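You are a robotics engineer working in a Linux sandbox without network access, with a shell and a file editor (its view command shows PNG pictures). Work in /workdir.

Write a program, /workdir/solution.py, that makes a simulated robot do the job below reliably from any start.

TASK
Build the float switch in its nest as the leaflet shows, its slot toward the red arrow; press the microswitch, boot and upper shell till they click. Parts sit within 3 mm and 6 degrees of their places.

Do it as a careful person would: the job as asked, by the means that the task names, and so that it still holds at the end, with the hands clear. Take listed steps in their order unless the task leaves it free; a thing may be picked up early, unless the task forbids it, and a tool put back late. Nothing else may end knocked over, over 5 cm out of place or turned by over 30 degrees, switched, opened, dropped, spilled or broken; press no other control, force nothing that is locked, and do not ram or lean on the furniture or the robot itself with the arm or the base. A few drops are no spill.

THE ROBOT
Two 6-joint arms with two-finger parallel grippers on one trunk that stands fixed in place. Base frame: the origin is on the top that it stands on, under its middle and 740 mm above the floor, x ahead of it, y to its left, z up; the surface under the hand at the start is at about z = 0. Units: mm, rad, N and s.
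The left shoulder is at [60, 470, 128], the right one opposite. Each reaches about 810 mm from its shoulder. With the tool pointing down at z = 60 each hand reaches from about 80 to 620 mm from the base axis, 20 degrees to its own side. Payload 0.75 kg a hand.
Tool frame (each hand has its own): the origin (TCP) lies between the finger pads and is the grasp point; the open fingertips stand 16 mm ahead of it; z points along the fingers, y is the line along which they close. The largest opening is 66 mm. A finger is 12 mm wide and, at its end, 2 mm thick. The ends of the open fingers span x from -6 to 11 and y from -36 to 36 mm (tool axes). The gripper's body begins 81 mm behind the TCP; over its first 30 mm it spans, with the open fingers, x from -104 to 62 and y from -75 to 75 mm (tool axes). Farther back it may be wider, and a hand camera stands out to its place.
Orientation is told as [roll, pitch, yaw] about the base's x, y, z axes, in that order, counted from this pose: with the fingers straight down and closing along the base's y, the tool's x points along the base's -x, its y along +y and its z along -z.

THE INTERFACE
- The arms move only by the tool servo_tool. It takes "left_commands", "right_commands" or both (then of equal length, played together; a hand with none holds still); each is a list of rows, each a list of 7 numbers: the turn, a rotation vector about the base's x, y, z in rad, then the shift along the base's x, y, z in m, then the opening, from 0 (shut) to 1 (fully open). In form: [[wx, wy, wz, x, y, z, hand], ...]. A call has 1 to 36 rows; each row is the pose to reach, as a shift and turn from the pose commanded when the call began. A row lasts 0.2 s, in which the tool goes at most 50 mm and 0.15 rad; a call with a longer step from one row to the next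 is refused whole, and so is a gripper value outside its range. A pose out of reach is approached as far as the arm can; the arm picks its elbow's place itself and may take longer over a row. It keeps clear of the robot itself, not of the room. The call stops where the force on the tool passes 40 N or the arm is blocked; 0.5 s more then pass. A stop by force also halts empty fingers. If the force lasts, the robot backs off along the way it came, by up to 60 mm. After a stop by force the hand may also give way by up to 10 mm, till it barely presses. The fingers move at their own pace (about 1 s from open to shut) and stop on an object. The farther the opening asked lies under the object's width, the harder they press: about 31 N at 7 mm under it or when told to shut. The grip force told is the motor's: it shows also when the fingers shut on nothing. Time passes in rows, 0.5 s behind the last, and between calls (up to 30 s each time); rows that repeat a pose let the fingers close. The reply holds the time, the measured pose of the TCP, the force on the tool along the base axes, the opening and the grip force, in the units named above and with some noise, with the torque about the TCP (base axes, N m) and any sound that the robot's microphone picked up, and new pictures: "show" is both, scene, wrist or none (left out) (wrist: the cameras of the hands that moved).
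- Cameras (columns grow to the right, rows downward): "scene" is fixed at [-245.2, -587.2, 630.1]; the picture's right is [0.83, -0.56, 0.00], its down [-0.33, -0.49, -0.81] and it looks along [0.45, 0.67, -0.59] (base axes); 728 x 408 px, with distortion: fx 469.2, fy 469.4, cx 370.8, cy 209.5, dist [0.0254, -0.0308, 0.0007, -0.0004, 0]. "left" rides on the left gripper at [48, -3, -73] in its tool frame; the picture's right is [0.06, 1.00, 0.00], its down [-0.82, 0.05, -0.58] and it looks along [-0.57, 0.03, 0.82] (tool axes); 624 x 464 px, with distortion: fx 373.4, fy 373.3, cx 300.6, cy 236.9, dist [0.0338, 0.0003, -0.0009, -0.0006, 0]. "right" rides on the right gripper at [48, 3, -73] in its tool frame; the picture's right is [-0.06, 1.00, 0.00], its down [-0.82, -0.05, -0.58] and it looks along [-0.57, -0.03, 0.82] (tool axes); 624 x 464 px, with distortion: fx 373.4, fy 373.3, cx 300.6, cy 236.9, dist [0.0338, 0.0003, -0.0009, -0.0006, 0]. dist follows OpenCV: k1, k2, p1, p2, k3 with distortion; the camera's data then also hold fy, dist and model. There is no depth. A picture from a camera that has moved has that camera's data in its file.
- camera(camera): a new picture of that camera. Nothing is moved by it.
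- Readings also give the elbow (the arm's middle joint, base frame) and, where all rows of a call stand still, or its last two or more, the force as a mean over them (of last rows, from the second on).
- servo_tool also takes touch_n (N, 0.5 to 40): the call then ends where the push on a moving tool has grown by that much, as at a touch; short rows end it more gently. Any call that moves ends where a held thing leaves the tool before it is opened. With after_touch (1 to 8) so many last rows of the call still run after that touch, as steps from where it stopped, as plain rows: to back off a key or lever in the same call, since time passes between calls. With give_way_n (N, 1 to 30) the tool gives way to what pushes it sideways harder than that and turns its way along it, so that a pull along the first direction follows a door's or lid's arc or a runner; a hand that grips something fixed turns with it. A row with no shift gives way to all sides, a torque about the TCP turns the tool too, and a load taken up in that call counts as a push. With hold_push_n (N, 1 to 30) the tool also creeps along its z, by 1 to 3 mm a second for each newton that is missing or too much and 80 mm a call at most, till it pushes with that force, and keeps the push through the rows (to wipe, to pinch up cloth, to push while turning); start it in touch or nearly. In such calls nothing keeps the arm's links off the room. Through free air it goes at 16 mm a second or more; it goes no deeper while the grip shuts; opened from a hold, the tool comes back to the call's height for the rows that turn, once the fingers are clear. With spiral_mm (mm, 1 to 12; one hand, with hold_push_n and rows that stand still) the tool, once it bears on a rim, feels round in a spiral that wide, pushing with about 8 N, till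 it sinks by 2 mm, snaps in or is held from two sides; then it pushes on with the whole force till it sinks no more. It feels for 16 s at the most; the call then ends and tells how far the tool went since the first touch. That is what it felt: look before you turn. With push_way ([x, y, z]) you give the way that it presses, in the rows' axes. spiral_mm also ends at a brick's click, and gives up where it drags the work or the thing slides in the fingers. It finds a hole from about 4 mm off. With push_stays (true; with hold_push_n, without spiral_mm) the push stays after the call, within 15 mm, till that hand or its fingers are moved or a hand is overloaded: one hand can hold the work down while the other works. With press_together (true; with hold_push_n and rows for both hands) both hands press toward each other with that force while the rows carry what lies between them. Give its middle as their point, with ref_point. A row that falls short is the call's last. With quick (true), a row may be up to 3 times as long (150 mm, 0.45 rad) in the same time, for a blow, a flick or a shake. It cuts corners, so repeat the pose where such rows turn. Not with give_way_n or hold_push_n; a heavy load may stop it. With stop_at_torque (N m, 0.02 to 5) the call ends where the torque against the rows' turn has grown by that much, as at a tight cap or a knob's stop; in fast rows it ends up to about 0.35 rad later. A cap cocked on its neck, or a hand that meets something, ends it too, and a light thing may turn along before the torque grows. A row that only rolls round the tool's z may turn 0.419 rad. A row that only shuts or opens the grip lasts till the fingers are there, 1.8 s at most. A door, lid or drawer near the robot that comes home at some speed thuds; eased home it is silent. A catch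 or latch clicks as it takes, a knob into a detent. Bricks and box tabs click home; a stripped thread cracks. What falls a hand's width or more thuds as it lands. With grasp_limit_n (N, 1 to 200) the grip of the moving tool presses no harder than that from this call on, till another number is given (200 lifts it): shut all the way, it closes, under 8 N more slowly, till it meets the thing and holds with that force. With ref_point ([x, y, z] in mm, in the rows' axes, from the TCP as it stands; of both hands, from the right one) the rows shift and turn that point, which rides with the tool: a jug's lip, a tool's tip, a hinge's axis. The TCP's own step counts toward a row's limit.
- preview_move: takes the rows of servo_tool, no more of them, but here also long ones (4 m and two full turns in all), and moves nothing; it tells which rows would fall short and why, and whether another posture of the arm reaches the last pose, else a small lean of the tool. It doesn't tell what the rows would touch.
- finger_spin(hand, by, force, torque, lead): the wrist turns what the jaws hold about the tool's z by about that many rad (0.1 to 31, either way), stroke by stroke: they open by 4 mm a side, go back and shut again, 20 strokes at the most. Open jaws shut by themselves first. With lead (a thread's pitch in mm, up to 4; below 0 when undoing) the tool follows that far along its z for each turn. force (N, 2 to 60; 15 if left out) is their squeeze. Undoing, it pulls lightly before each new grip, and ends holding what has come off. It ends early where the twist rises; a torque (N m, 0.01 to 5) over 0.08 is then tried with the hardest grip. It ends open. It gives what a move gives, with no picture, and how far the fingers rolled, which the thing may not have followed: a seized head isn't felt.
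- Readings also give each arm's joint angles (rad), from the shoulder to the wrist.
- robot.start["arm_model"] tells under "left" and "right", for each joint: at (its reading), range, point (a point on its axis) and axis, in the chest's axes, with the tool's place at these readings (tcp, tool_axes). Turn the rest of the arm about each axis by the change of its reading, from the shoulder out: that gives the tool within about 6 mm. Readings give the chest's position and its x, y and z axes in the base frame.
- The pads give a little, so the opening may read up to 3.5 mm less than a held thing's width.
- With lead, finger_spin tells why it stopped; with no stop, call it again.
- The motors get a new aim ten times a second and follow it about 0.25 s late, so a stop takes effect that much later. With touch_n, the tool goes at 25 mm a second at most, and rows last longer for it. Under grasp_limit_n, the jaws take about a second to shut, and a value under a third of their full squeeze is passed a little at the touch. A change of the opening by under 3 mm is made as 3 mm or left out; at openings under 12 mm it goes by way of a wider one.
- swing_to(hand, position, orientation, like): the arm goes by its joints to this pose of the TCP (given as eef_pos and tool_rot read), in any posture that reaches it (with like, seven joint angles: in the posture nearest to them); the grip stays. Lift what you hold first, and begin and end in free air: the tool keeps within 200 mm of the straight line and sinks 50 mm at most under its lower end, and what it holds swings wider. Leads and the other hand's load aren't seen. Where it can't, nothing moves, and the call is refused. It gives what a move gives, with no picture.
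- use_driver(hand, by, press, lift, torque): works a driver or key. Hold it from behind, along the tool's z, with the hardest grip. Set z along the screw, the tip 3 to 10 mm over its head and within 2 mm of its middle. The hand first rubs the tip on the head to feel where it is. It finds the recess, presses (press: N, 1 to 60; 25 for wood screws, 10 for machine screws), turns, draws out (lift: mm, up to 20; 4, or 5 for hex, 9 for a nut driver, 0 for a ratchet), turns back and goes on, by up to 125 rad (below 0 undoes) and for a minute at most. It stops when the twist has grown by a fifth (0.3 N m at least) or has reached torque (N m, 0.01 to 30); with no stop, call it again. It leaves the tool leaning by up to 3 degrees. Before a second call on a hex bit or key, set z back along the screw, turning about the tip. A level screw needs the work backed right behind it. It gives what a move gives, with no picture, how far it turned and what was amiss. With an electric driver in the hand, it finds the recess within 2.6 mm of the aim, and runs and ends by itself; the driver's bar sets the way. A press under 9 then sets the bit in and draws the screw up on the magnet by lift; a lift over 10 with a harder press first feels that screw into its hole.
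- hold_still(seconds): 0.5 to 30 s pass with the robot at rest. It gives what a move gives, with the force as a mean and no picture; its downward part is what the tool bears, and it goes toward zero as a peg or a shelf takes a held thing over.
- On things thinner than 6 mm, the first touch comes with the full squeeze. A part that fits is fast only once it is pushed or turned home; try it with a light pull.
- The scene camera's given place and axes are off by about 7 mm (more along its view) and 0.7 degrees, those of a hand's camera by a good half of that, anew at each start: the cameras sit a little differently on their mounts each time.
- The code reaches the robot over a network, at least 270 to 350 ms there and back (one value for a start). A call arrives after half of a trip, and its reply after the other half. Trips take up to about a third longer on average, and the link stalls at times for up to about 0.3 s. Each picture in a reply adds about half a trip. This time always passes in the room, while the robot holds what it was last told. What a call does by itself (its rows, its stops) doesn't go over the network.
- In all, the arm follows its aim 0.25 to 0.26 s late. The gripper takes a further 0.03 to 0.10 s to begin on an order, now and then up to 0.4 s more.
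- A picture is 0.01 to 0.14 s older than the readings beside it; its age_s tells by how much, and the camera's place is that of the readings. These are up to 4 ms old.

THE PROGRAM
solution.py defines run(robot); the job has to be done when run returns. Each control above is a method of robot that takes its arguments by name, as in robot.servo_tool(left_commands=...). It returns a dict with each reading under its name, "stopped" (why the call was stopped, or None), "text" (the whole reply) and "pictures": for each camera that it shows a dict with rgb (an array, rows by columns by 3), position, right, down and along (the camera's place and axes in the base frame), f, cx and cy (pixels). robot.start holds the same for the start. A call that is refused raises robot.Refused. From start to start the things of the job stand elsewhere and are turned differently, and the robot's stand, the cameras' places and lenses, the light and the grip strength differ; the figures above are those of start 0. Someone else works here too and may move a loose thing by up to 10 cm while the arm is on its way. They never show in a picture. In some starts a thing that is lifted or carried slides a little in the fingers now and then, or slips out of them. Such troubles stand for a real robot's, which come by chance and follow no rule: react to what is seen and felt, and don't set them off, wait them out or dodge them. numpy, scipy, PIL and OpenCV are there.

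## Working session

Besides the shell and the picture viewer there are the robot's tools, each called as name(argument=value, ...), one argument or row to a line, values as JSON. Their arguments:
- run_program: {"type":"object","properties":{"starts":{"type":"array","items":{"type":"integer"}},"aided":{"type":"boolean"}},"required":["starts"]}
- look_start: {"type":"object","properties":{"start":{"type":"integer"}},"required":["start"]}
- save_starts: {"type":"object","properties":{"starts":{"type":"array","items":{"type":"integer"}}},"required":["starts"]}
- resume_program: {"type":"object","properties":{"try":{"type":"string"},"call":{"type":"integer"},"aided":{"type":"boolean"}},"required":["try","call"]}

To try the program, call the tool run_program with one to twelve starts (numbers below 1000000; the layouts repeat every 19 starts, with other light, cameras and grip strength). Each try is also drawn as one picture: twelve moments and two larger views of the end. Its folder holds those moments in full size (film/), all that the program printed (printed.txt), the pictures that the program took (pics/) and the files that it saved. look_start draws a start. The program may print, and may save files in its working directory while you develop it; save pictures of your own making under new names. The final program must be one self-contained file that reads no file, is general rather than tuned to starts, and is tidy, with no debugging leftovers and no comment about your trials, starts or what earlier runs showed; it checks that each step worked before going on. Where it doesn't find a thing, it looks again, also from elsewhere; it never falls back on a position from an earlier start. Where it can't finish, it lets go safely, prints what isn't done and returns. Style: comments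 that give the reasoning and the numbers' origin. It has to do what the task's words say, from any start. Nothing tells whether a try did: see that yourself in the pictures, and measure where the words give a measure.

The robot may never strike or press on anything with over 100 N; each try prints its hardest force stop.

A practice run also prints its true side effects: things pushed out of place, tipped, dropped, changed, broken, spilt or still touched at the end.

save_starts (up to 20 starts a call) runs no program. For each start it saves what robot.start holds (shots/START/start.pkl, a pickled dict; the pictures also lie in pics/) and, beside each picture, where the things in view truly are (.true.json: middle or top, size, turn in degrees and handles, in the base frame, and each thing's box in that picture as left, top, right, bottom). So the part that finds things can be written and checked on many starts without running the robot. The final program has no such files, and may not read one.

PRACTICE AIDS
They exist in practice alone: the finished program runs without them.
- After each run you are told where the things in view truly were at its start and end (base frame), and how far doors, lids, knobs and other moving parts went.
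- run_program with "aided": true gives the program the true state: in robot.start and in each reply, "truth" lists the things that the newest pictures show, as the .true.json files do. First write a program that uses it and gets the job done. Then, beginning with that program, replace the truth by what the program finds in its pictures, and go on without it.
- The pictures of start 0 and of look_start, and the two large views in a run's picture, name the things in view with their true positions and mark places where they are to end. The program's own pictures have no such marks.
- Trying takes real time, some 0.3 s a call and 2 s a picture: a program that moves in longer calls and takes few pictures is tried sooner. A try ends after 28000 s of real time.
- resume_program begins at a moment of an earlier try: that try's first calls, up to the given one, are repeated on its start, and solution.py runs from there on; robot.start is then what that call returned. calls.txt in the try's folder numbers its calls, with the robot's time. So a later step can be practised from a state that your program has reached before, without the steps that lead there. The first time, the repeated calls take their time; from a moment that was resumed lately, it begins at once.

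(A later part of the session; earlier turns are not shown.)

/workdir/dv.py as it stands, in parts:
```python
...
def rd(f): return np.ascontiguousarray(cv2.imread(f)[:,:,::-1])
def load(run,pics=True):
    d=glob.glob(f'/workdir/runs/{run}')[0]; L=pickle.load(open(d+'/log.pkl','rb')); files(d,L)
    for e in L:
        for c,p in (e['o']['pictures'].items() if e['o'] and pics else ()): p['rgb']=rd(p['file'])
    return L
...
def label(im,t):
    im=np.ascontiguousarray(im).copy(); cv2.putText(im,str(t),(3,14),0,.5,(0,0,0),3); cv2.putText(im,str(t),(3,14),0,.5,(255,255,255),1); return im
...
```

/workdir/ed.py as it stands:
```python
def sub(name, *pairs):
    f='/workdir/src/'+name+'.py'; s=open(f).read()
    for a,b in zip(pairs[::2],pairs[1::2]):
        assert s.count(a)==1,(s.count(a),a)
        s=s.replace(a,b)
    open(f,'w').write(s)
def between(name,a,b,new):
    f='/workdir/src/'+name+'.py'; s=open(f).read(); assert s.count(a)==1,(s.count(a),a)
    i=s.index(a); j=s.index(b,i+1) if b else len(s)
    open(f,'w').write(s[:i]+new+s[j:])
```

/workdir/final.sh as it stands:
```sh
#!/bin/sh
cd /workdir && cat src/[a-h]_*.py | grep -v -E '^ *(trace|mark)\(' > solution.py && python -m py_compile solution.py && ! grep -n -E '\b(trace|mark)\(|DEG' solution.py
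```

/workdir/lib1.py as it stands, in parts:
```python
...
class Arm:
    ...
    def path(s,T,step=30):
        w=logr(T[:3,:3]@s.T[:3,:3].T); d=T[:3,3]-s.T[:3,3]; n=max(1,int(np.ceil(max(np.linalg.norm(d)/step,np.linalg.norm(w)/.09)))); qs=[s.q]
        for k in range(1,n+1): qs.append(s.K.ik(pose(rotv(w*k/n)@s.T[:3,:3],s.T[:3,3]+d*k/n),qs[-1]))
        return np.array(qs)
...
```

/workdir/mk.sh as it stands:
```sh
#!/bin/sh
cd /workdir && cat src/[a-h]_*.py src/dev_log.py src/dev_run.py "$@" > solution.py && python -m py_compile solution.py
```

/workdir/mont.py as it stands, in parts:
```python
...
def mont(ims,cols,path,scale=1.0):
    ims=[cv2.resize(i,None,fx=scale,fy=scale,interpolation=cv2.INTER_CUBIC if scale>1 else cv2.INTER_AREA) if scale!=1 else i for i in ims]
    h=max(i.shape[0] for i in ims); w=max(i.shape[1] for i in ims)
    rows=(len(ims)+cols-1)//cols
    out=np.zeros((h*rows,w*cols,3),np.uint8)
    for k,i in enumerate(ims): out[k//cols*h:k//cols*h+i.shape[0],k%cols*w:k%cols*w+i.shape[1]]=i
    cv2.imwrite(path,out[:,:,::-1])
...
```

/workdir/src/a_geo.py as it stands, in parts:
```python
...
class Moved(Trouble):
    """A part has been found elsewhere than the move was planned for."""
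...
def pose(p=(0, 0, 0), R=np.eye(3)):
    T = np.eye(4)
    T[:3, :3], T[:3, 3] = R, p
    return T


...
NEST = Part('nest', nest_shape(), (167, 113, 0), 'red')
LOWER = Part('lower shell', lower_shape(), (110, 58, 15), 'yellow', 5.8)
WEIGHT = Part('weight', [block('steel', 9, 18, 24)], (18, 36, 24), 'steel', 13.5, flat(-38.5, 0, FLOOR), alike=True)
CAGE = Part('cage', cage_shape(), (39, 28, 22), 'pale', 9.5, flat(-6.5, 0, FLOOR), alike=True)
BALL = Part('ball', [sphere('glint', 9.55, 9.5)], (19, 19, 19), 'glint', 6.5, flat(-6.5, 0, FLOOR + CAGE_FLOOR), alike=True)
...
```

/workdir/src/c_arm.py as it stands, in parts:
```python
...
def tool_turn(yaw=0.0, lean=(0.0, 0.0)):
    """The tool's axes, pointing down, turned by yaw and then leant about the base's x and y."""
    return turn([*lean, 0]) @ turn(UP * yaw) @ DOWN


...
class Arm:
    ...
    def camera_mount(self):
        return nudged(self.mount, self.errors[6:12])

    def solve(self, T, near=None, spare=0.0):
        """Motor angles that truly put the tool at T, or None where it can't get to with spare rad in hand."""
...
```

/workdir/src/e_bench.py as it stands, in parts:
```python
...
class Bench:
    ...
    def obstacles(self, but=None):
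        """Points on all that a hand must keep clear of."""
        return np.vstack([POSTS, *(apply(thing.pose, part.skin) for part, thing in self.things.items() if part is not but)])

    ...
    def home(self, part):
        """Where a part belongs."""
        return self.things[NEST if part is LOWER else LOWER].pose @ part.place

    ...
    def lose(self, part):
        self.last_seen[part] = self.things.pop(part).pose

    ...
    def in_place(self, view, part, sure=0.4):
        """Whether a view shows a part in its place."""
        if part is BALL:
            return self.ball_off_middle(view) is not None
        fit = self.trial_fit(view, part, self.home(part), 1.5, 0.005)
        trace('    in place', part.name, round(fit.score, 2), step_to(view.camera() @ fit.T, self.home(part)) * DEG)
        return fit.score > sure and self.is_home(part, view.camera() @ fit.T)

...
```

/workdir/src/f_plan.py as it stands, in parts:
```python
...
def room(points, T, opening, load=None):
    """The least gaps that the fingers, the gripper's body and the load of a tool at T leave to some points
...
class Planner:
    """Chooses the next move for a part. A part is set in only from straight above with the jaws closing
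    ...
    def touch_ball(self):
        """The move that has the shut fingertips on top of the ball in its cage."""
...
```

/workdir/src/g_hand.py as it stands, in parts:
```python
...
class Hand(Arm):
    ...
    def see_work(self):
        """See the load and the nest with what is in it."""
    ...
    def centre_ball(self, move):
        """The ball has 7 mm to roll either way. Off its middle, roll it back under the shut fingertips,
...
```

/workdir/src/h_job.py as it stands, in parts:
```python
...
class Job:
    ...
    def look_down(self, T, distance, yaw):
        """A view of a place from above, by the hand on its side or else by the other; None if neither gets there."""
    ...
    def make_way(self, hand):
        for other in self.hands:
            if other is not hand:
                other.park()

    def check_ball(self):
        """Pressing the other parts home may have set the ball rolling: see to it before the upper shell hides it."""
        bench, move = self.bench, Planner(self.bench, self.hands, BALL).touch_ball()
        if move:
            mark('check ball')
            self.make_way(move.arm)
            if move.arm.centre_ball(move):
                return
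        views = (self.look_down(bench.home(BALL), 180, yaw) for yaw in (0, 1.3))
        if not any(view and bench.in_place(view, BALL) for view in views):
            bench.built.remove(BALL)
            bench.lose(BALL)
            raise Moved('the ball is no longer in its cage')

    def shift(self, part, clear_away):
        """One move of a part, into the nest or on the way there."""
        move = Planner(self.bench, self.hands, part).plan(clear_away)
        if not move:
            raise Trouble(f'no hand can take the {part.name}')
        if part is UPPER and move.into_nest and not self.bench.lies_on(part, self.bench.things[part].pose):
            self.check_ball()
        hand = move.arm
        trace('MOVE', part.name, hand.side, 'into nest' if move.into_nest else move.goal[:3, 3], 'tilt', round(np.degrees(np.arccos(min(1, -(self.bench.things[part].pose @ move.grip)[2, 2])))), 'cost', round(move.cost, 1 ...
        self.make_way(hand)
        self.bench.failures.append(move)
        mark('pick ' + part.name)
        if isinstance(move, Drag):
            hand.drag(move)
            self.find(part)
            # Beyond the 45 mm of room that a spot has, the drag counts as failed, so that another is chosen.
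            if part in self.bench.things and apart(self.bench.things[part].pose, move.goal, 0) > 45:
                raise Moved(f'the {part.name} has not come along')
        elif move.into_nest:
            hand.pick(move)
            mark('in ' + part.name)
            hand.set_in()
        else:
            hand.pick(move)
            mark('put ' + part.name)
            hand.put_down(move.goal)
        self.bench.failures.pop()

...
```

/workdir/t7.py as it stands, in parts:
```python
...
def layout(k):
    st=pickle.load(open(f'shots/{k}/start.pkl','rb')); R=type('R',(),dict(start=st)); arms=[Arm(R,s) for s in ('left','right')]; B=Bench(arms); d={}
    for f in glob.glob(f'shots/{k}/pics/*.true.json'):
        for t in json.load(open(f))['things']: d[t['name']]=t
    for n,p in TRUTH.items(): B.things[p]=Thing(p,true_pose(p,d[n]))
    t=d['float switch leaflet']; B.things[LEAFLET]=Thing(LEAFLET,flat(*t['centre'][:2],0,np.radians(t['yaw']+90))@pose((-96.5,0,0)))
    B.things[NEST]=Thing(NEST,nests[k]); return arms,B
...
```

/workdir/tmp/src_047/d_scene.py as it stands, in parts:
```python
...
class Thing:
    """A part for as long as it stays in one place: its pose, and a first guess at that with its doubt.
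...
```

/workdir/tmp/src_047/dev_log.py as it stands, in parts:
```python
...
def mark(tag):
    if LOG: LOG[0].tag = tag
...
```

View /workdir/runs/050_start101/film.png

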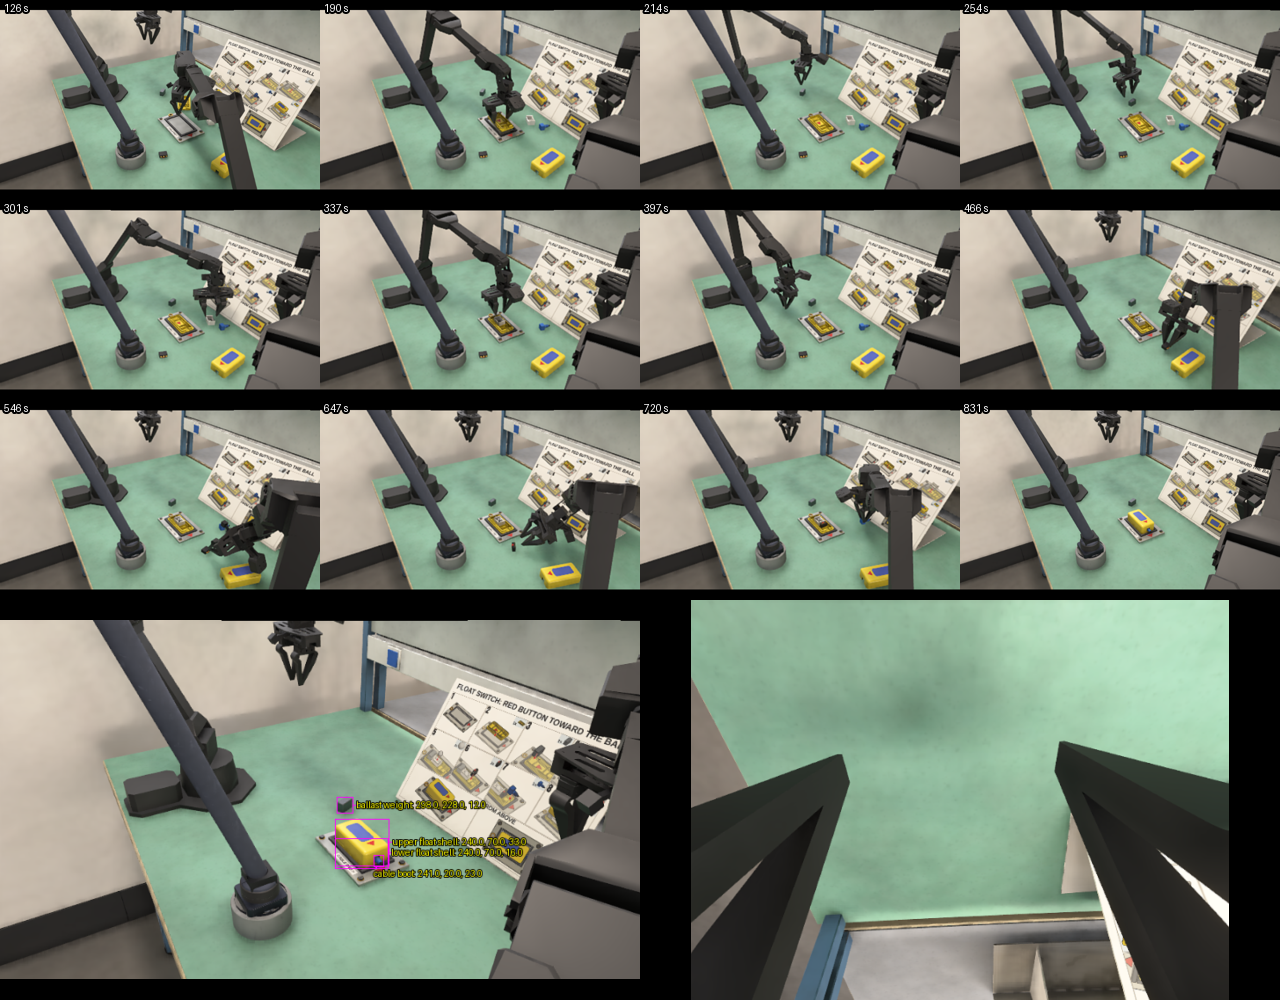

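```bash
cd /workdir && cat > tmp/e3.py <<'EOF'
import sys; sys.path.insert(0,'/workdir')
from ed import *
between('h_job','    def check_ball(self):','    def shift(self','''    def check_inside(self):
        """See to what lies loose in the lower shell before the upper shell hides it."""
        bench, unseen = self.bench, [WEIGHT, CAGE, BALL]
        # Pressing the other parts home may have set the ball rolling.
        move = Planner(bench, self.hands, BALL).touch_ball()
        if move:
            mark('check ball')
            self.make_way(move.arm)
            if move.arm.centre_ball(move):
                unseen.remove(BALL)
        for yaw in (0, 1.3, -0.6):
            view = unseen and self.look_down(bench.home(CAGE), 180, yaw)
            if view:
                view = view.arm.see_work()
                unseen = [part for part in unseen if not bench.in_place(view, part)]
        for part in unseen:
            bench.built.remove(part)
            bench.lose(part)
        if unseen:
            raise Moved(f'the {unseen[0].name} is no longer in its place')

''')
sub('h_job','self.check_ball()','self.check_inside()')
EOF
python tmp/e3.py && ./mk.sh && cat > t21.py <<'EOF'
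from t7 import *
for k in range(19):
    arms,B=layout(k); N=B.things[NEST].pose; B.things[LOWER]=Thing(LOWER,N); T=B.home(CAGE); out=[]
    for yaw in (0,1.3,-0.6):
        r=None
        for hand in sorted(arms,key=lambda h:-h.sign*T[1,3]):
            for roll in (0,15,30):
                for pitch in (0,15,30,-15):
                    R=tool_turn(-hand.sign*yaw,np.radians([-hand.sign*roll,pitch]))
                    X=pose(T[:3,3]*[1,1,0]-R@(hand.camera_mount()[:3,3]+180*np.array([-.28,0,.96])),R)
                    if r is None and hand.solve(X,spare=0.5*Planner.SPARE+0.02) is not None and min(room(B.obstacles(),X,66))>25: r=(hand.side[0],roll,pitch)
        out.append(r)
    print(k,out)
EOF
python t21.py; grep -h -E "in place (weight|cage)" runs/0[2-4]*/trace.txt | awk '{print $4, int($5*10)/10}' | sort | uniq -c
```

```text
0 [('l', 0, 0), ('l', 0, 0), ('l', 0, 0)]
1 [('l', 0, 0), ('l', 0, 0), ('l', 0, 0)]
2 [('l', 0, 0), ('l', 0, 0), ('l', 0, 0)]
3 [('l', 0, 0), ('l', 0, 0), ('l', 0, 0)]
4 [('l', 0, 0), ('l', 0, 0), ('l', 0, 0)]
5 [('r', 0, 0), ('r', 0, 0), ('r', 0, 0)]
6 [('l', 0, 0), ('l', 0, 0), ('l', 0, 0)]
7 [('r', 0, 0), ('r', 0, 0), ('r', 0, 0)]
8 [('r', 0, 0), ('r', 0, 0), ('r', 0, 0)]
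9 [('l', 0, 0), ('l', 0, 0), ('l', 0, 0)]
10 [('l', 0, 0), ('l', 0, 0), ('l', 0, 0)]
11 [('r', 0, 0), ('r', 0, 0), ('r', 0, 0)]
12 [('l', 0, 0), ('l', 0, 0), ('l', 0, 0)]
13 [('r', 0, 0), ('r', 0, 0), ('r', 0, 0)]
14 [('r', 0, 0), ('r', 0, 0), ('r', 0, 0)]
15 [('l', 0, 0), ('l', 0, 0), ('l', 0, 0)]
16 [('l', 0, 0), ('l', 0, 0), ('l', 0, 0)]
17 [('l', 0, 0), ('l', 0, 0), ('l', 0, 0)]
18 [('r', 0, 0), ('r', 0, 0), ('r', 0, 0)]
      1 cage 0.4
      3 cage 0.6
     33 cage 0.7
     46 cage 0.8
      2 cage 0.9
      3 weight 0
      1 weight 0.1
      1 weight 0.4
      1 weight 0.5
     13 weight 0.6
     53 weight 0.7
     12 weight 0.8
```

resume_program(
  try="048_start101",
  call=133,
  aided=true,
)

```text
start 101: the program ran to its end; ended at 925 s after 136 calls; force stops 0; side effects: none; picture: runs/051_start101/film.png
truly, at the start (base frame, mm): lower float shell middle [348.0, 206.0, 8.0], turned -123.0 degrees; ballast weight middle [305.0, 331.0, 12.0], turned -49.0 degrees; ball cage middle [363.0, 34.0, 11.0], turned -113.0 degrees; steel ball middle [64.0, 123.0, 10.0], turned 35.0 degrees; microswitch middle [101.0, -39.0, 6.0], turned -109.0 degrees; cable boot middle [384.0, -25.0, 11.0], turned -14.0 degrees; upper float shell middle [265.0, -179.0, 16.0], turned -170.0 degrees; float switch leaflet middle [535.0, 4.0, 133.0], turned -87.0 degrees
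truly, at the end (base frame, mm): lower float shell middle [240.0, 71.0, 16.0], turned -90.0 degrees; ballast weight middle [240.0, 109.0, 24.0], turned -90.0 degrees; ball cage middle [240.0, 78.0, 23.0], turned 90.0 degrees; steel ball middle [240.0, 78.0, 25.0], turned -54.0 degrees; microswitch middle [240.0, 48.0, 22.0], turned -90.0 degrees; cable boot middle [240.0, 21.0, 23.0], turned -90.0 degrees; upper float shell middle [240.0, 71.0, 33.0], turned -90.0 degrees
Trying again: the weight is no longer in its place.
Trying again: the right arm stopped short: stopped in row 7 (right hand): the held thing left the tool; the commanded pose is now the measured one.
The float switch is built.
 136 END cpu 60 clock 924.8 pics 79
```

```bash
cd /workdir && grep -n -E "MOVE|TROUBLE|in place|found|ball in cage" runs/051_start101/trace.txt | cut -c1-150; ./final.sh && cp solution.py tmp/solution_052.py && md5sum solution.py && awk 'length>130' solution.py | head
```

```text
2:   0 MOVE microswitch right [240. -90.   0.] tilt 40 cost 13.8 at [237.6 -79.8   6.1]
15:  14 MOVE microswitch right into nest tilt 0 cost 0.9 at [239.3 -90.    0. ]
51:  34 MOVE boot right into nest tilt 0 cost 0.4 at [372.1 -19.2  -0.1]
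86:  53     ball in cage 0.049 0.8 -0.6 1.0
89:  54     in place weight 0.0 [-0.   0.  -1.3  1.7  0.1  0.5]
90:  54     in place cage 0.72 [ 0.  -0.  -0.  -0.1  0.4  0.6]
93:  55     in place weight 0.0 [ 0.  -0.   0.1 -0.7  0.5 -0.1]
96:  56     in place weight 0.0 [-0.   0.  -0.4 -0.8 -0.9 -0.4]
97:  56 TROUBLE the weight is no longer in its place
98:  57     in place weight 0.0 [ 0.   0.  -0.7 -1.7  0.1 -0.3]
102:  58     in place weight 0.0 [ 0.  -0.  -1.  -0.4  0.6  0.1]
105:  59     in place weight 0.0 [ 0.  -0.   2.2 -1.   0.4 -0.2]
108:  59     in place cage 0.9 [-0.   0.  -0.2 -0.3  0.7  0.5]
109:  59     ball in cage 0.054 0.87 -0.5 2.0
110:  79   found weight 0.82 0.86 [293.8 231.4   0. ] [0. 0. 1.] [0.2] []
111:  79 MOVE weight left into nest tilt 0 cost 2.0 at [294.3 231.6   0. ]
138:  93     in place weight 0.78 [ 0.   0.   0.2 -0.2  0.3  0.3]
141:  94     ball in cage 0.05 0.8 -0.6 1.0
144:  95     in place weight 0.67 [-0.   0.  -0.3 -0.3 -0.2  0.4]
145:  95     in place cage 0.72 [-0.  -0.  -0.1 -0.1  0.4  0.6]
146:  95 MOVE upper shell right into nest tilt 0 cost 3.4 at [ 262.8 -175.9    0. ]
155: 102 TROUBLE the right arm stopped short: stopped in row 7 (right hand): the held thing left the tool; the commanded pose is now the measured one
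159: 109     ball in cage 0.05 0.82 -0.7 1.0
162: 110     in place weight 0.65 [-0.   0.  -0.3 -0.3 -0.2  0.1]
163: 110     in place cage 0.71 [-0.  -0.  -0.1 -0.1  0.4  0.5]
164: 110 MOVE upper shell right into nest tilt 0 cost 4.2 at [ 262.8 -176.5   -0. ]
6de8f9b0b960d80a92b6d053d8ae711c  solution.py
```

run_program(
  starts=[107,108,109,110,111,112,113,114,115,116,117,118],
)

```text
start 107: the program ran to its end; ended at 641 s after 196 calls; force stops 0; side effects: none; picture: runs/052_start107/film.png
truly, at the start (base frame, mm): lower float shell middle [282.0, 369.0, 8.0], turned -102.0 degrees; ballast weight middle [367.0, 237.0, 12.0], turned 157.0 degrees; ball cage middle [384.0, -17.0, 11.0], turned -72.0 degrees; steel ball middle [400.0, 305.0, 10.0], turned 92.0 degrees; microswitch middle [214.0, 31.0, 6.0], turned -135.0 degrees; cable boot middle [189.0, -27.0, 11.0], turned -143.0 degrees; upper float shell middle [195.0, -125.0, 16.0], turned -69.0 degrees; float switch leaflet middle [585.0, 138.0, 133.0], turned -96.0 degrees
truly, at the end (base frame, mm): lower float shell middle [290.0, 70.0, 16.0], turned -90.0 degrees; ballast weight middle [290.0, 109.0, 24.0], turned 90.0 degrees; ball cage middle [290.0, 77.0, 23.0], turned 90.0 degrees; steel ball middle [290.0, 76.0, 25.0], turned 2.0 degrees; microswitch middle [290.0, 48.0, 22.0], turned -90.0 degrees; cable boot middle [290.0, 20.0, 23.0], turned -90.0 degrees; upper float shell middle [290.0, 70.0, 33.0], turned -90.0 degrees; float switch leaflet middle [585.0, 138.0, 133.0], turned -96.0 degrees
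The float switch is built.

start 108: the program ran to its end; ended at 742 s after 236 calls; force stops 0; side effects: none; picture: runs/052_start108/film.png
truly, at the start (base frame, mm): lower float shell middle [248.0, 84.0, 8.0], turned -90.0 degrees; ballast weight middle [314.0, 61.0, 12.0], turned 101.0 degrees; ball cage middle [87.0, 54.0, 11.0], turned 55.0 degrees; steel ball middle [253.0, 102.0, 14.0], turned 179.0 degrees; microswitch middle [211.0, -194.0, 6.0], turned -108.0 degrees; cable boot middle [266.0, -245.0, 11.0], turned 17.0 degrees; upper float shell middle [115.0, -125.0, 16.0], turned 31.0 degrees; float switch leaflet middle [509.0, -82.0, 133.0], turned -72.0 degrees
truly, at the end (base frame, mm): lower float shell middle [291.0, -79.0, 16.0], turned -90.0 degrees; ball cage middle [291.0, -73.0, 23.0], turned 90.0 degrees; cable boot middle [291.0, -129.0, 23.0], turned -90.0 degrees; upper float shell middle [291.0, -79.0, 33.0], turned -90.0 degrees; float switch leaflet middle [509.0, -82.0, 133.0], turned -72.0 degrees
Trying again: the lower shell lies elsewhere than was thought.
Trying again: the left arm stopped short: stopped in row 11 (left hand): the held thing left the tool; the commanded pose is now the measured one.
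The float switch is built.

start 109: the program ran to its end; ended at 568 s after 178 calls; force stops 0; side effects: none; picture: runs/052_start109/film.png
truly, at the start (base frame, mm): lower float shell middle [264.0, 173.0, 8.0], turned 109.0 degrees; ballast weight middle [388.0, 3.0, 12.0], turned -12.0 degrees; ball cage middle [400.0, -200.0, 11.0], turned 49.0 degrees; steel ball middle [310.0, -255.0, 10.0], turned 37.0 degrees; microswitch middle [227.0, -383.0, 6.0], turned 54.0 degrees; cable boot middle [385.0, -369.0, 11.0], turned -137.0 degrees; upper float shell middle [96.0, -124.0, 16.0], turned 23.0 degrees; float switch leaflet middle [574.0, -166.0, 133.0], turned -95.0 degrees
truly, at the end (base frame, mm): lower float shell middle [290.0, -80.0, 16.0], turned -90.0 degrees; ballast weight middle [289.0, -42.0, 24.0], turned -90.0 degrees; cable boot middle [290.0, -130.0, 23.0], turned -90.0 degrees; upper float shell middle [290.0, -80.0, 33.0], turned -90.0 degrees; float switch leaflet middle [574.0, -166.0, 133.0], turned -95.0 degrees
Trying again: the weight lies elsewhere than was thought.
The float switch is built.

start 110: the program ran to its end; ended at 666 s after 204 calls; force stops 0; side effects: none; picture: runs/052_start110/film.png
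truly, at the start (base frame, mm): lower float shell middle [182.0, 200.0, 8.0], turned 89.0 degrees; ballast weight middle [324.0, 132.0, 12.0], turned -50.0 degrees; ball cage middle [169.0, 82.0, 11.0], turned -36.0 degrees; steel ball middle [291.0, 56.0, 18.0], turned 118.0 degrees; microswitch middle [408.0, 92.0, 6.0], turned 127.0 degrees; cable boot middle [212.0, -176.0, 11.0], turned -89.0 degrees; upper float shell middle [323.0, -158.0, 16.0], turned -114.0 degrees; float switch leaflet middle [572.0, 74.0, 133.0], turned -89.0 degrees
truly, at the end (base frame, mm): lower float shell middle [291.0, 20.0, 16.0], turned -90.0 degrees; ballast weight middle [291.0, 58.0, 24.0], turned -90.0 degrees; ball cage middle [291.0, 26.0, 23.0], turned -90.0 degrees; steel ball middle [291.0, 27.0, 25.0], turned -152.0 degrees; microswitch middle [291.0, -3.0, 22.0], turned -90.0 degrees; cable boot middle [291.0, -30.0, 23.0], turned -90.0 degrees; upper float shell middle [291.0, 20.0, 33.0], turned -90.0 degrees
Trying again: the lower shell lies elsewhere than was thought.
The float switch is built.

start 111: the program ran to its end; ended at 584 s after 181 calls; force stops 0; side effects: none; picture: runs/052_start111/film.png
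truly, at the start (base frame, mm): lower float shell middle [250.0, 221.0, 8.0], turned -29.0 degrees; ballast weight middle [276.0, 306.0, 12.0], turned -81.0 degrees; ball cage middle [197.0, 18.0, 11.0], turned 86.0 degrees; steel ball middle [292.0, 197.0, 22.0], turned 171.0 degrees; microswitch middle [311.0, -116.0, 6.0], turned -88.0 degrees; cable boot middle [297.0, -308.0, 11.0], turned -102.0 degrees; upper float shell middle [202.0, -93.0, 16.0], turned 150.0 degrees; float switch leaflet middle [453.0, 147.0, 133.0], turned -91.0 degrees
truly, at the end (base frame, mm): lower float shell middle [290.0, 20.0, 16.0], turned -90.0 degrees; ballast weight middle [290.0, 58.0, 24.0], turned 90.0 degrees; ball cage middle [290.0, 26.0, 23.0], turned 89.0 degrees; steel ball middle [290.0, 26.0, 25.0], turned 80.0 degrees; microswitch middle [290.0, -3.0, 22.0], turned -90.0 degrees; cable boot middle [290.0, -30.0, 23.0], turned -90.0 degrees; upper float shell middle [290.0, 20.0, 33.0], turned -90.0 degrees; float switch leaflet middle [453.0, 147.0, 133.0], turned -91.0 degrees
Trying again: the lower shell lies elsewhere than was thought.
The float switch is built.

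start 112: the program ran to its end; ended at 732 s after 234 calls; force stops 0; side effects: none; picture: runs/052_start112/film.png
truly, at the start (base frame, mm): lower float shell middle [213.0, 216.0, 8.0], turned 12.0 degrees; ballast weight middle [89.0, 114.0, 12.0], turned 152.0 degrees; ball cage middle [303.0, -188.0, 11.0], turned -96.0 degrees; steel ball middle [51.0, 239.0, 10.0], turned -28.0 degrees; microswitch middle [366.0, 88.0, 6.0], turned -5.0 degrees; cable boot middle [403.0, -308.0, 11.0], turned 135.0 degrees; upper float shell middle [147.0, -100.0, 16.0], turned -48.0 degrees; float switch leaflet middle [544.0, -7.0, 133.0], turned -102.0 degrees
truly, at the end (base frame, mm): lower float shell middle [241.0, 21.0, 16.0], turned -90.0 degrees; ballast weight middle [241.0, 59.0, 24.0], turned 90.0 degrees; ball cage middle [241.0, 27.0, 23.0], turned -90.0 degrees; steel ball middle [240.0, 27.0, 25.0], turned -149.0 degrees; microswitch middle [241.0, -2.0, 22.0], turned -90.0 degrees; cable boot middle [241.0, -29.0, 23.0], turned -90.0 degrees; upper float shell middle [241.0, 21.0, 33.0], turned -90.0 degrees
Trying again: the left arm stopped short: stopped in row 7 (left hand): the held thing left the tool; the commanded pose is now the measured one.
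Trying again: the cage lies elsewhere than was thought.
The float switch is built.

start 113: the program ran to its end; ended at 617 s after 184 calls; force stops 0; side effects: none; picture: runs/052_start113/film.png
truly, at the start (base frame, mm): lower float shell middle [219.0, 170.0, 8.0], turned -172.0 degrees; ballast weight middle [404.0, 231.0, 12.0], turned -7.0 degrees; ball cage middle [197.0, 0.0, 11.0], turned 178.0 degrees; steel ball middle [240.0, 102.0, 10.0], turned -131.0 degrees; microswitch middle [407.0, 23.0, 6.0], turned -178.0 degrees; cable boot middle [254.0, -131.0, 11.0], turned 170.0 degrees; upper float shell middle [168.0, -97.0, 16.0], turned -69.0 degrees; float switch leaflet middle [565.0, 43.0, 133.0], turned -90.0 degrees
truly, at the end (base frame, mm): lower float shell middle [290.0, -30.0, 16.0], turned -90.0 degrees; ballast weight middle [290.0, 9.0, 24.0], turned 90.0 degrees; ball cage middle [290.0, -23.0, 23.0], turned 90.0 degrees; steel ball middle [290.0, -24.0, 25.0], turned 137.0 degrees; microswitch middle [290.0, -52.0, 22.0], turned -90.0 degrees; cable boot middle [290.0, -80.0, 23.0], turned -90.0 degrees; upper float shell middle [290.0, -30.0, 33.0], turned -90.0 degrees
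Trying again: the lower shell is not to be seen where it was.
The float switch is built.

start 114: the program ran to its end; ended at 655 s after 209 calls; force stops 0; side effects: none; picture: runs/052_start114/film.png
truly, at the start (base frame, mm): lower float shell middle [295.0, 298.0, 8.0], turned 148.0 degrees; ballast weight middle [144.0, 75.0, 12.0], turned -133.0 degrees; ball cage middle [314.0, 195.0, 11.0], turned 143.0 degrees; steel ball middle [375.0, 87.0, 10.0], turned 2.0 degrees; microswitch middle [116.0, -96.0, 6.0], turned -163.0 degrees; cable boot middle [152.0, -3.0, 11.0], turned -58.0 degrees; upper float shell middle [128.0, -251.0, 16.0], turned -153.0 degrees; float switch leaflet middle [545.0, 31.0, 133.0], turned -92.0 degrees
truly, at the end (base frame, mm): lower float shell middle [239.0, 19.0, 16.0], turned -90.0 degrees; ballast weight middle [240.0, 59.0, 24.0], turned 90.0 degrees; ball cage middle [239.0, 26.0, 23.0], turned 90.0 degrees; steel ball middle [239.0, 26.0, 25.0], turned 92.0 degrees; microswitch middle [239.0, -3.0, 22.0], turned -90.0 degrees; cable boot middle [239.0, -31.0, 23.0], turned -90.0 degrees; upper float shell middle [239.0, 19.0, 33.0], turned -90.0 degrees
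The float switch is built.

start 115: the program ran to its end; ended at 586 s after 183 calls; force stops 0; side effects: none; picture: runs/052_start115/film.png
truly, at the start (base frame, mm): lower float shell middle [175.0, 84.0, 8.0], turned 126.0 degrees; ballast weight middle [378.0, -30.0, 12.0], turned -66.0 degrees; ball cage middle [406.0, -93.0, 11.0], turned -73.0 degrees; steel ball middle [271.0, 194.0, 10.0], turned -48.0 degrees; microswitch middle [331.0, -82.0, 6.0], turned -173.0 degrees; cable boot middle [385.0, -174.0, 11.0], turned -142.0 degrees; upper float shell middle [187.0, -126.0, 16.0], turned 168.0 degrees; float switch leaflet middle [551.0, 114.0, 133.0], turned -87.0 degrees
truly, at the end (base frame, mm): lower float shell middle [290.0, 21.0, 16.0], turned -90.0 degrees; ballast weight middle [290.0, 59.0, 24.0], turned 90.0 degrees; ball cage middle [290.0, 27.0, 23.0], turned -90.0 degrees; steel ball middle [289.0, 28.0, 25.0], turned -138.0 degrees; microswitch middle [290.0, -2.0, 22.0], turned -90.0 degrees; cable boot middle [290.0, -29.0, 23.0], turned -90.0 degrees; upper float shell middle [290.0, 21.0, 33.0], turned -90.0 degrees; float switch leaflet middle [551.0, 114.0, 133.0], turned -87.0 degrees
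The float switch is built.

start 116: the program ran to its end; ended at 633 s after 189 calls; force stops 0; side effects: none; picture: runs/052_start116/film.png
truly, at the start (base frame, mm): lower float shell middle [163.0, 131.0, 8.0], turned 163.0 degrees; ballast weight middle [331.0, 133.0, 12.0], turned 69.0 degrees; ball cage middle [384.0, -2.0, 11.0], turned 170.0 degrees; steel ball middle [387.0, 108.0, 10.0], turned 152.0 degrees; microswitch middle [203.0, -174.0, 6.0], turned -58.0 degrees; cable boot middle [334.0, -78.0, 11.0], turned 28.0 degrees; upper float shell middle [151.0, -15.0, 16.0], turned 141.0 degrees; float switch leaflet middle [597.0, 36.0, 133.0], turned -97.0 degrees
truly, at the end (base frame, mm): lower float shell middle [290.0, 20.0, 16.0], turned -90.0 degrees; ballast weight middle [291.0, 59.0, 24.0], turned -90.0 degrees; ball cage middle [290.0, 27.0, 23.0], turned 90.0 degrees; steel ball middle [291.0, 26.0, 25.0], turned 62.0 degrees; microswitch middle [290.0, -3.0, 22.0], turned -90.0 degrees; cable boot middle [290.0, -30.0, 23.0], turned -90.0 degrees; upper float shell middle [290.0, 20.0, 33.0], turned -90.0 degrees
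The float switch is built.

start 117: the program ran to its end; ended at 684 s after 214 calls; force stops 0; side effects: none; picture: runs/052_start117/film.png
truly, at the start (base frame, mm): lower float shell middle [186.0, 217.0, 8.0], turned -5.0 degrees; ballast weight middle [343.0, 218.0, 12.0], turned 102.0 degrees; ball cage middle [292.0, -98.0, 11.0], turned -76.0 degrees; steel ball middle [390.0, 95.0, 10.0], turned 155.0 degrees; microswitch middle [201.0, -254.0, 6.0], turned -25.0 degrees; cable boot middle [161.0, 110.0, 11.0], turned -155.0 degrees; upper float shell middle [129.0, -140.0, 16.0], turned 23.0 degrees; float switch leaflet middle [555.0, 128.0, 133.0], turned -91.0 degrees
truly, at the end (base frame, mm): lower float shell middle [290.0, 71.0, 16.0], turned -90.0 degrees; ballast weight middle [290.0, 109.0, 24.0], turned 90.0 degrees; ball cage middle [290.0, 77.0, 23.0], turned -90.0 degrees; steel ball middle [290.0, 78.0, 25.0], turned -117.0 degrees; microswitch middle [290.0, 48.0, 22.0], turned -90.0 degrees; cable boot middle [290.0, 21.0, 23.0], turned -90.0 degrees; upper float shell middle [290.0, 71.0, 33.0], turned -90.0 degrees; float switch leaflet middle [555.0, 128.0, 133.0], turned -91.0 degrees
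The float switch is built.

start 118: the program ran to its end; ended at 770 s after 243 calls; force stops 0; side effects: none; picture: runs/052_start118/film.png
truly, at the start (base frame, mm): lower float shell middle [123.0, 303.0, 8.0], turned 132.0 degrees; ballast weight middle [159.0, 69.0, 12.0], turned -96.0 degrees; ball cage middle [101.0, 14.0, 11.0], turned -25.0 degrees; steel ball middle [112.0, 119.0, 10.0], turned -90.0 degrees; microswitch middle [297.0, 172.0, 6.0], turned -12.0 degrees; cable boot middle [305.0, -72.0, 11.0], turned 11.0 degrees; upper float shell middle [136.0, -179.0, 16.0], turned -126.0 degrees; float switch leaflet middle [463.0, 142.0, 133.0], turned -94.0 degrees
truly, at the end (base frame, mm): lower float shell middle [240.0, 70.0, 16.0], turned -90.0 degrees; ballast weight middle [240.0, 109.0, 24.0], turned -90.0 degrees; ball cage middle [240.0, 77.0, 23.0], turned -90.0 degrees; steel ball middle [241.0, 77.0, 25.0], turned 178.0 degrees; microswitch middle [240.0, 48.0, 22.0], turned -90.0 degrees; cable boot middle [240.0, 20.0, 23.0], turned -90.0 degrees; upper float shell middle [240.0, 70.0, 33.0], turned -90.0 degrees; float switch leaflet middle [463.0, 142.0, 133.0], turned -94.0 degrees
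The float switch is built.
```

```bash
cd /workdir && cat > endv.py <<'EOF'
from dv import *
import json
run=sys.argv[1]; ends=[]; ins=[]
for d in sorted(glob.glob(f'runs/{run}_start*')):
    n=d.split('start')[-1]
    ends.append(label(cv2.resize(rd(d+'/film.png')[700:940,200:600],None,fx=1,fy=1),n))
    fs=sorted(glob.glob(d+'/pics/*_left.png')+glob.glob(d+'/pics/*_right.png'),key=lambda f:int(os.path.basename(f).split('_')[0]))
    # the last look-down over the open shell: camera high and no blue label in the middle
    for f in fs[::-1][5:20]:
        p=json.load(open(f[:-4]+'.json'))
        if 165<p['position'][2]<200 and p['along'][2]<-0.7:
            ins.append(label(cv2.resize(rd(f)[20:260,110:510],None,fx=1,fy=1),n+' '+os.path.basename(f))); break
mont(ends,4,'tmp/a.png'); mont(ins,4,'tmp/b.png')
EOF
python endv.py 052
```

```text
(no output)
```

View /workdir/tmp/a.png

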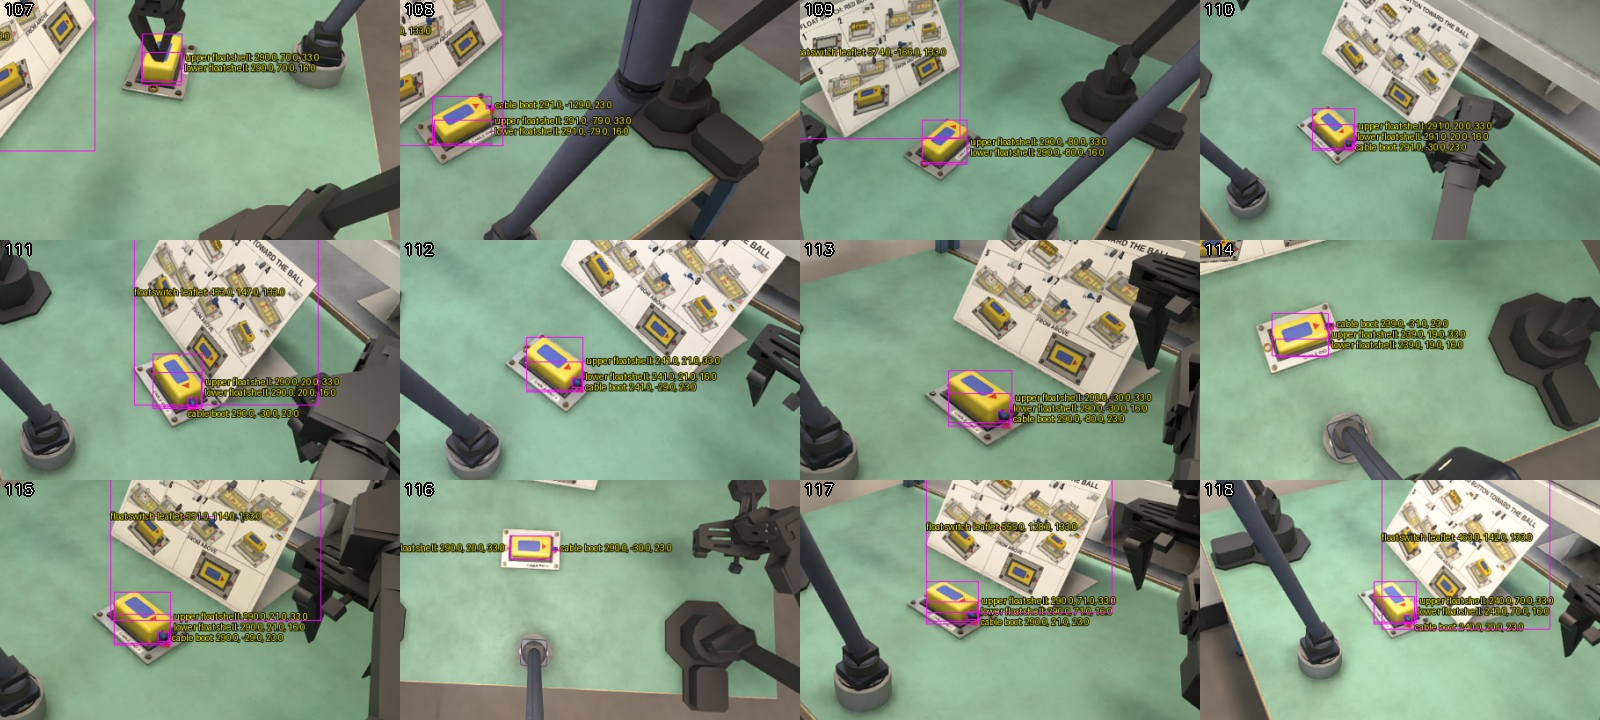

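View /workdir/tmp/b.png

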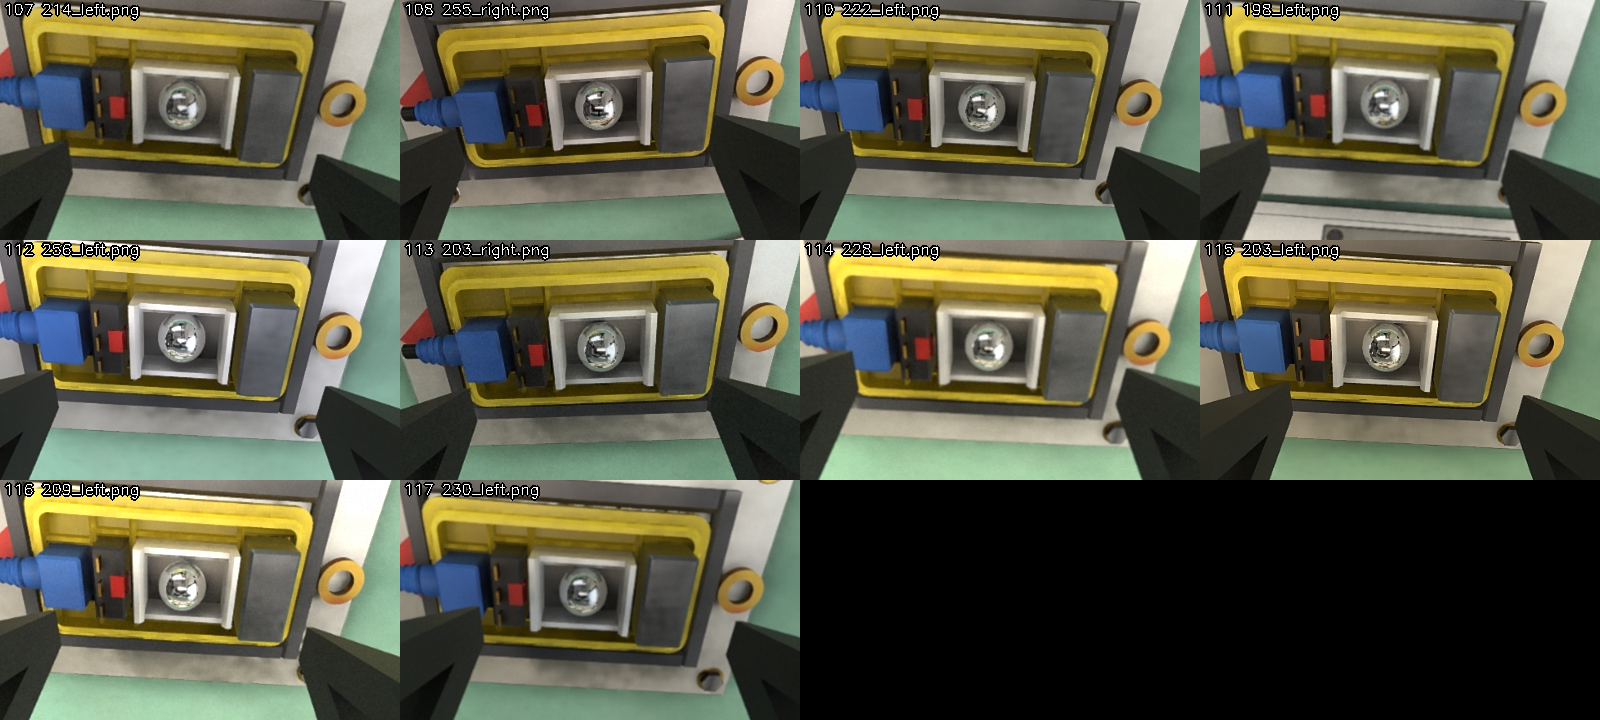

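```bash
cd /workdir && python - <<'EOF'
from dv import *
import json
ims=[]
for n in (109,118):
    d=f'runs/052_start{n}'
    fs=sorted(glob.glob(d+'/pics/*_left.png')+glob.glob(d+'/pics/*_right.png'),key=lambda f:int(os.path.basename(f).split('_')[0]))
    for f in fs[-24:]:
        p=json.load(open(f[:-4]+'.json')); print(n,os.path.basename(f),np.round(p['position']),np.round(p['along'],2)) if p['position'][2]>150 else 0
    for f in fs[-15:]:
        ims.append(label(cv2.resize(rd(f)[:330],None,fx=.5,fy=.5,interpolation=cv2.INTER_AREA),f'{n} '+os.path.basename(f)))
mont(ims,5,'tmp/b.png')
EOF
```

```text
109 183_right.png [ 125. -112.  151.] [ 0.1 -0.  -1. ]
109 196_right.png [ 288. -118.  150.] [ 0.   0.6 -0.8]
109 198_right.png [243. -77. 162.] [ 0.6 -0.  -0.8]
109 215_right.png [291. -55. 151.] [ 0.  -0.6 -0.8]
118 246_right.png [ 138. -164.  153.] [ 0.2  0.1 -1. ]
118 268_left.png [190.  72. 164.] [ 0.6  0.  -0.8]
```

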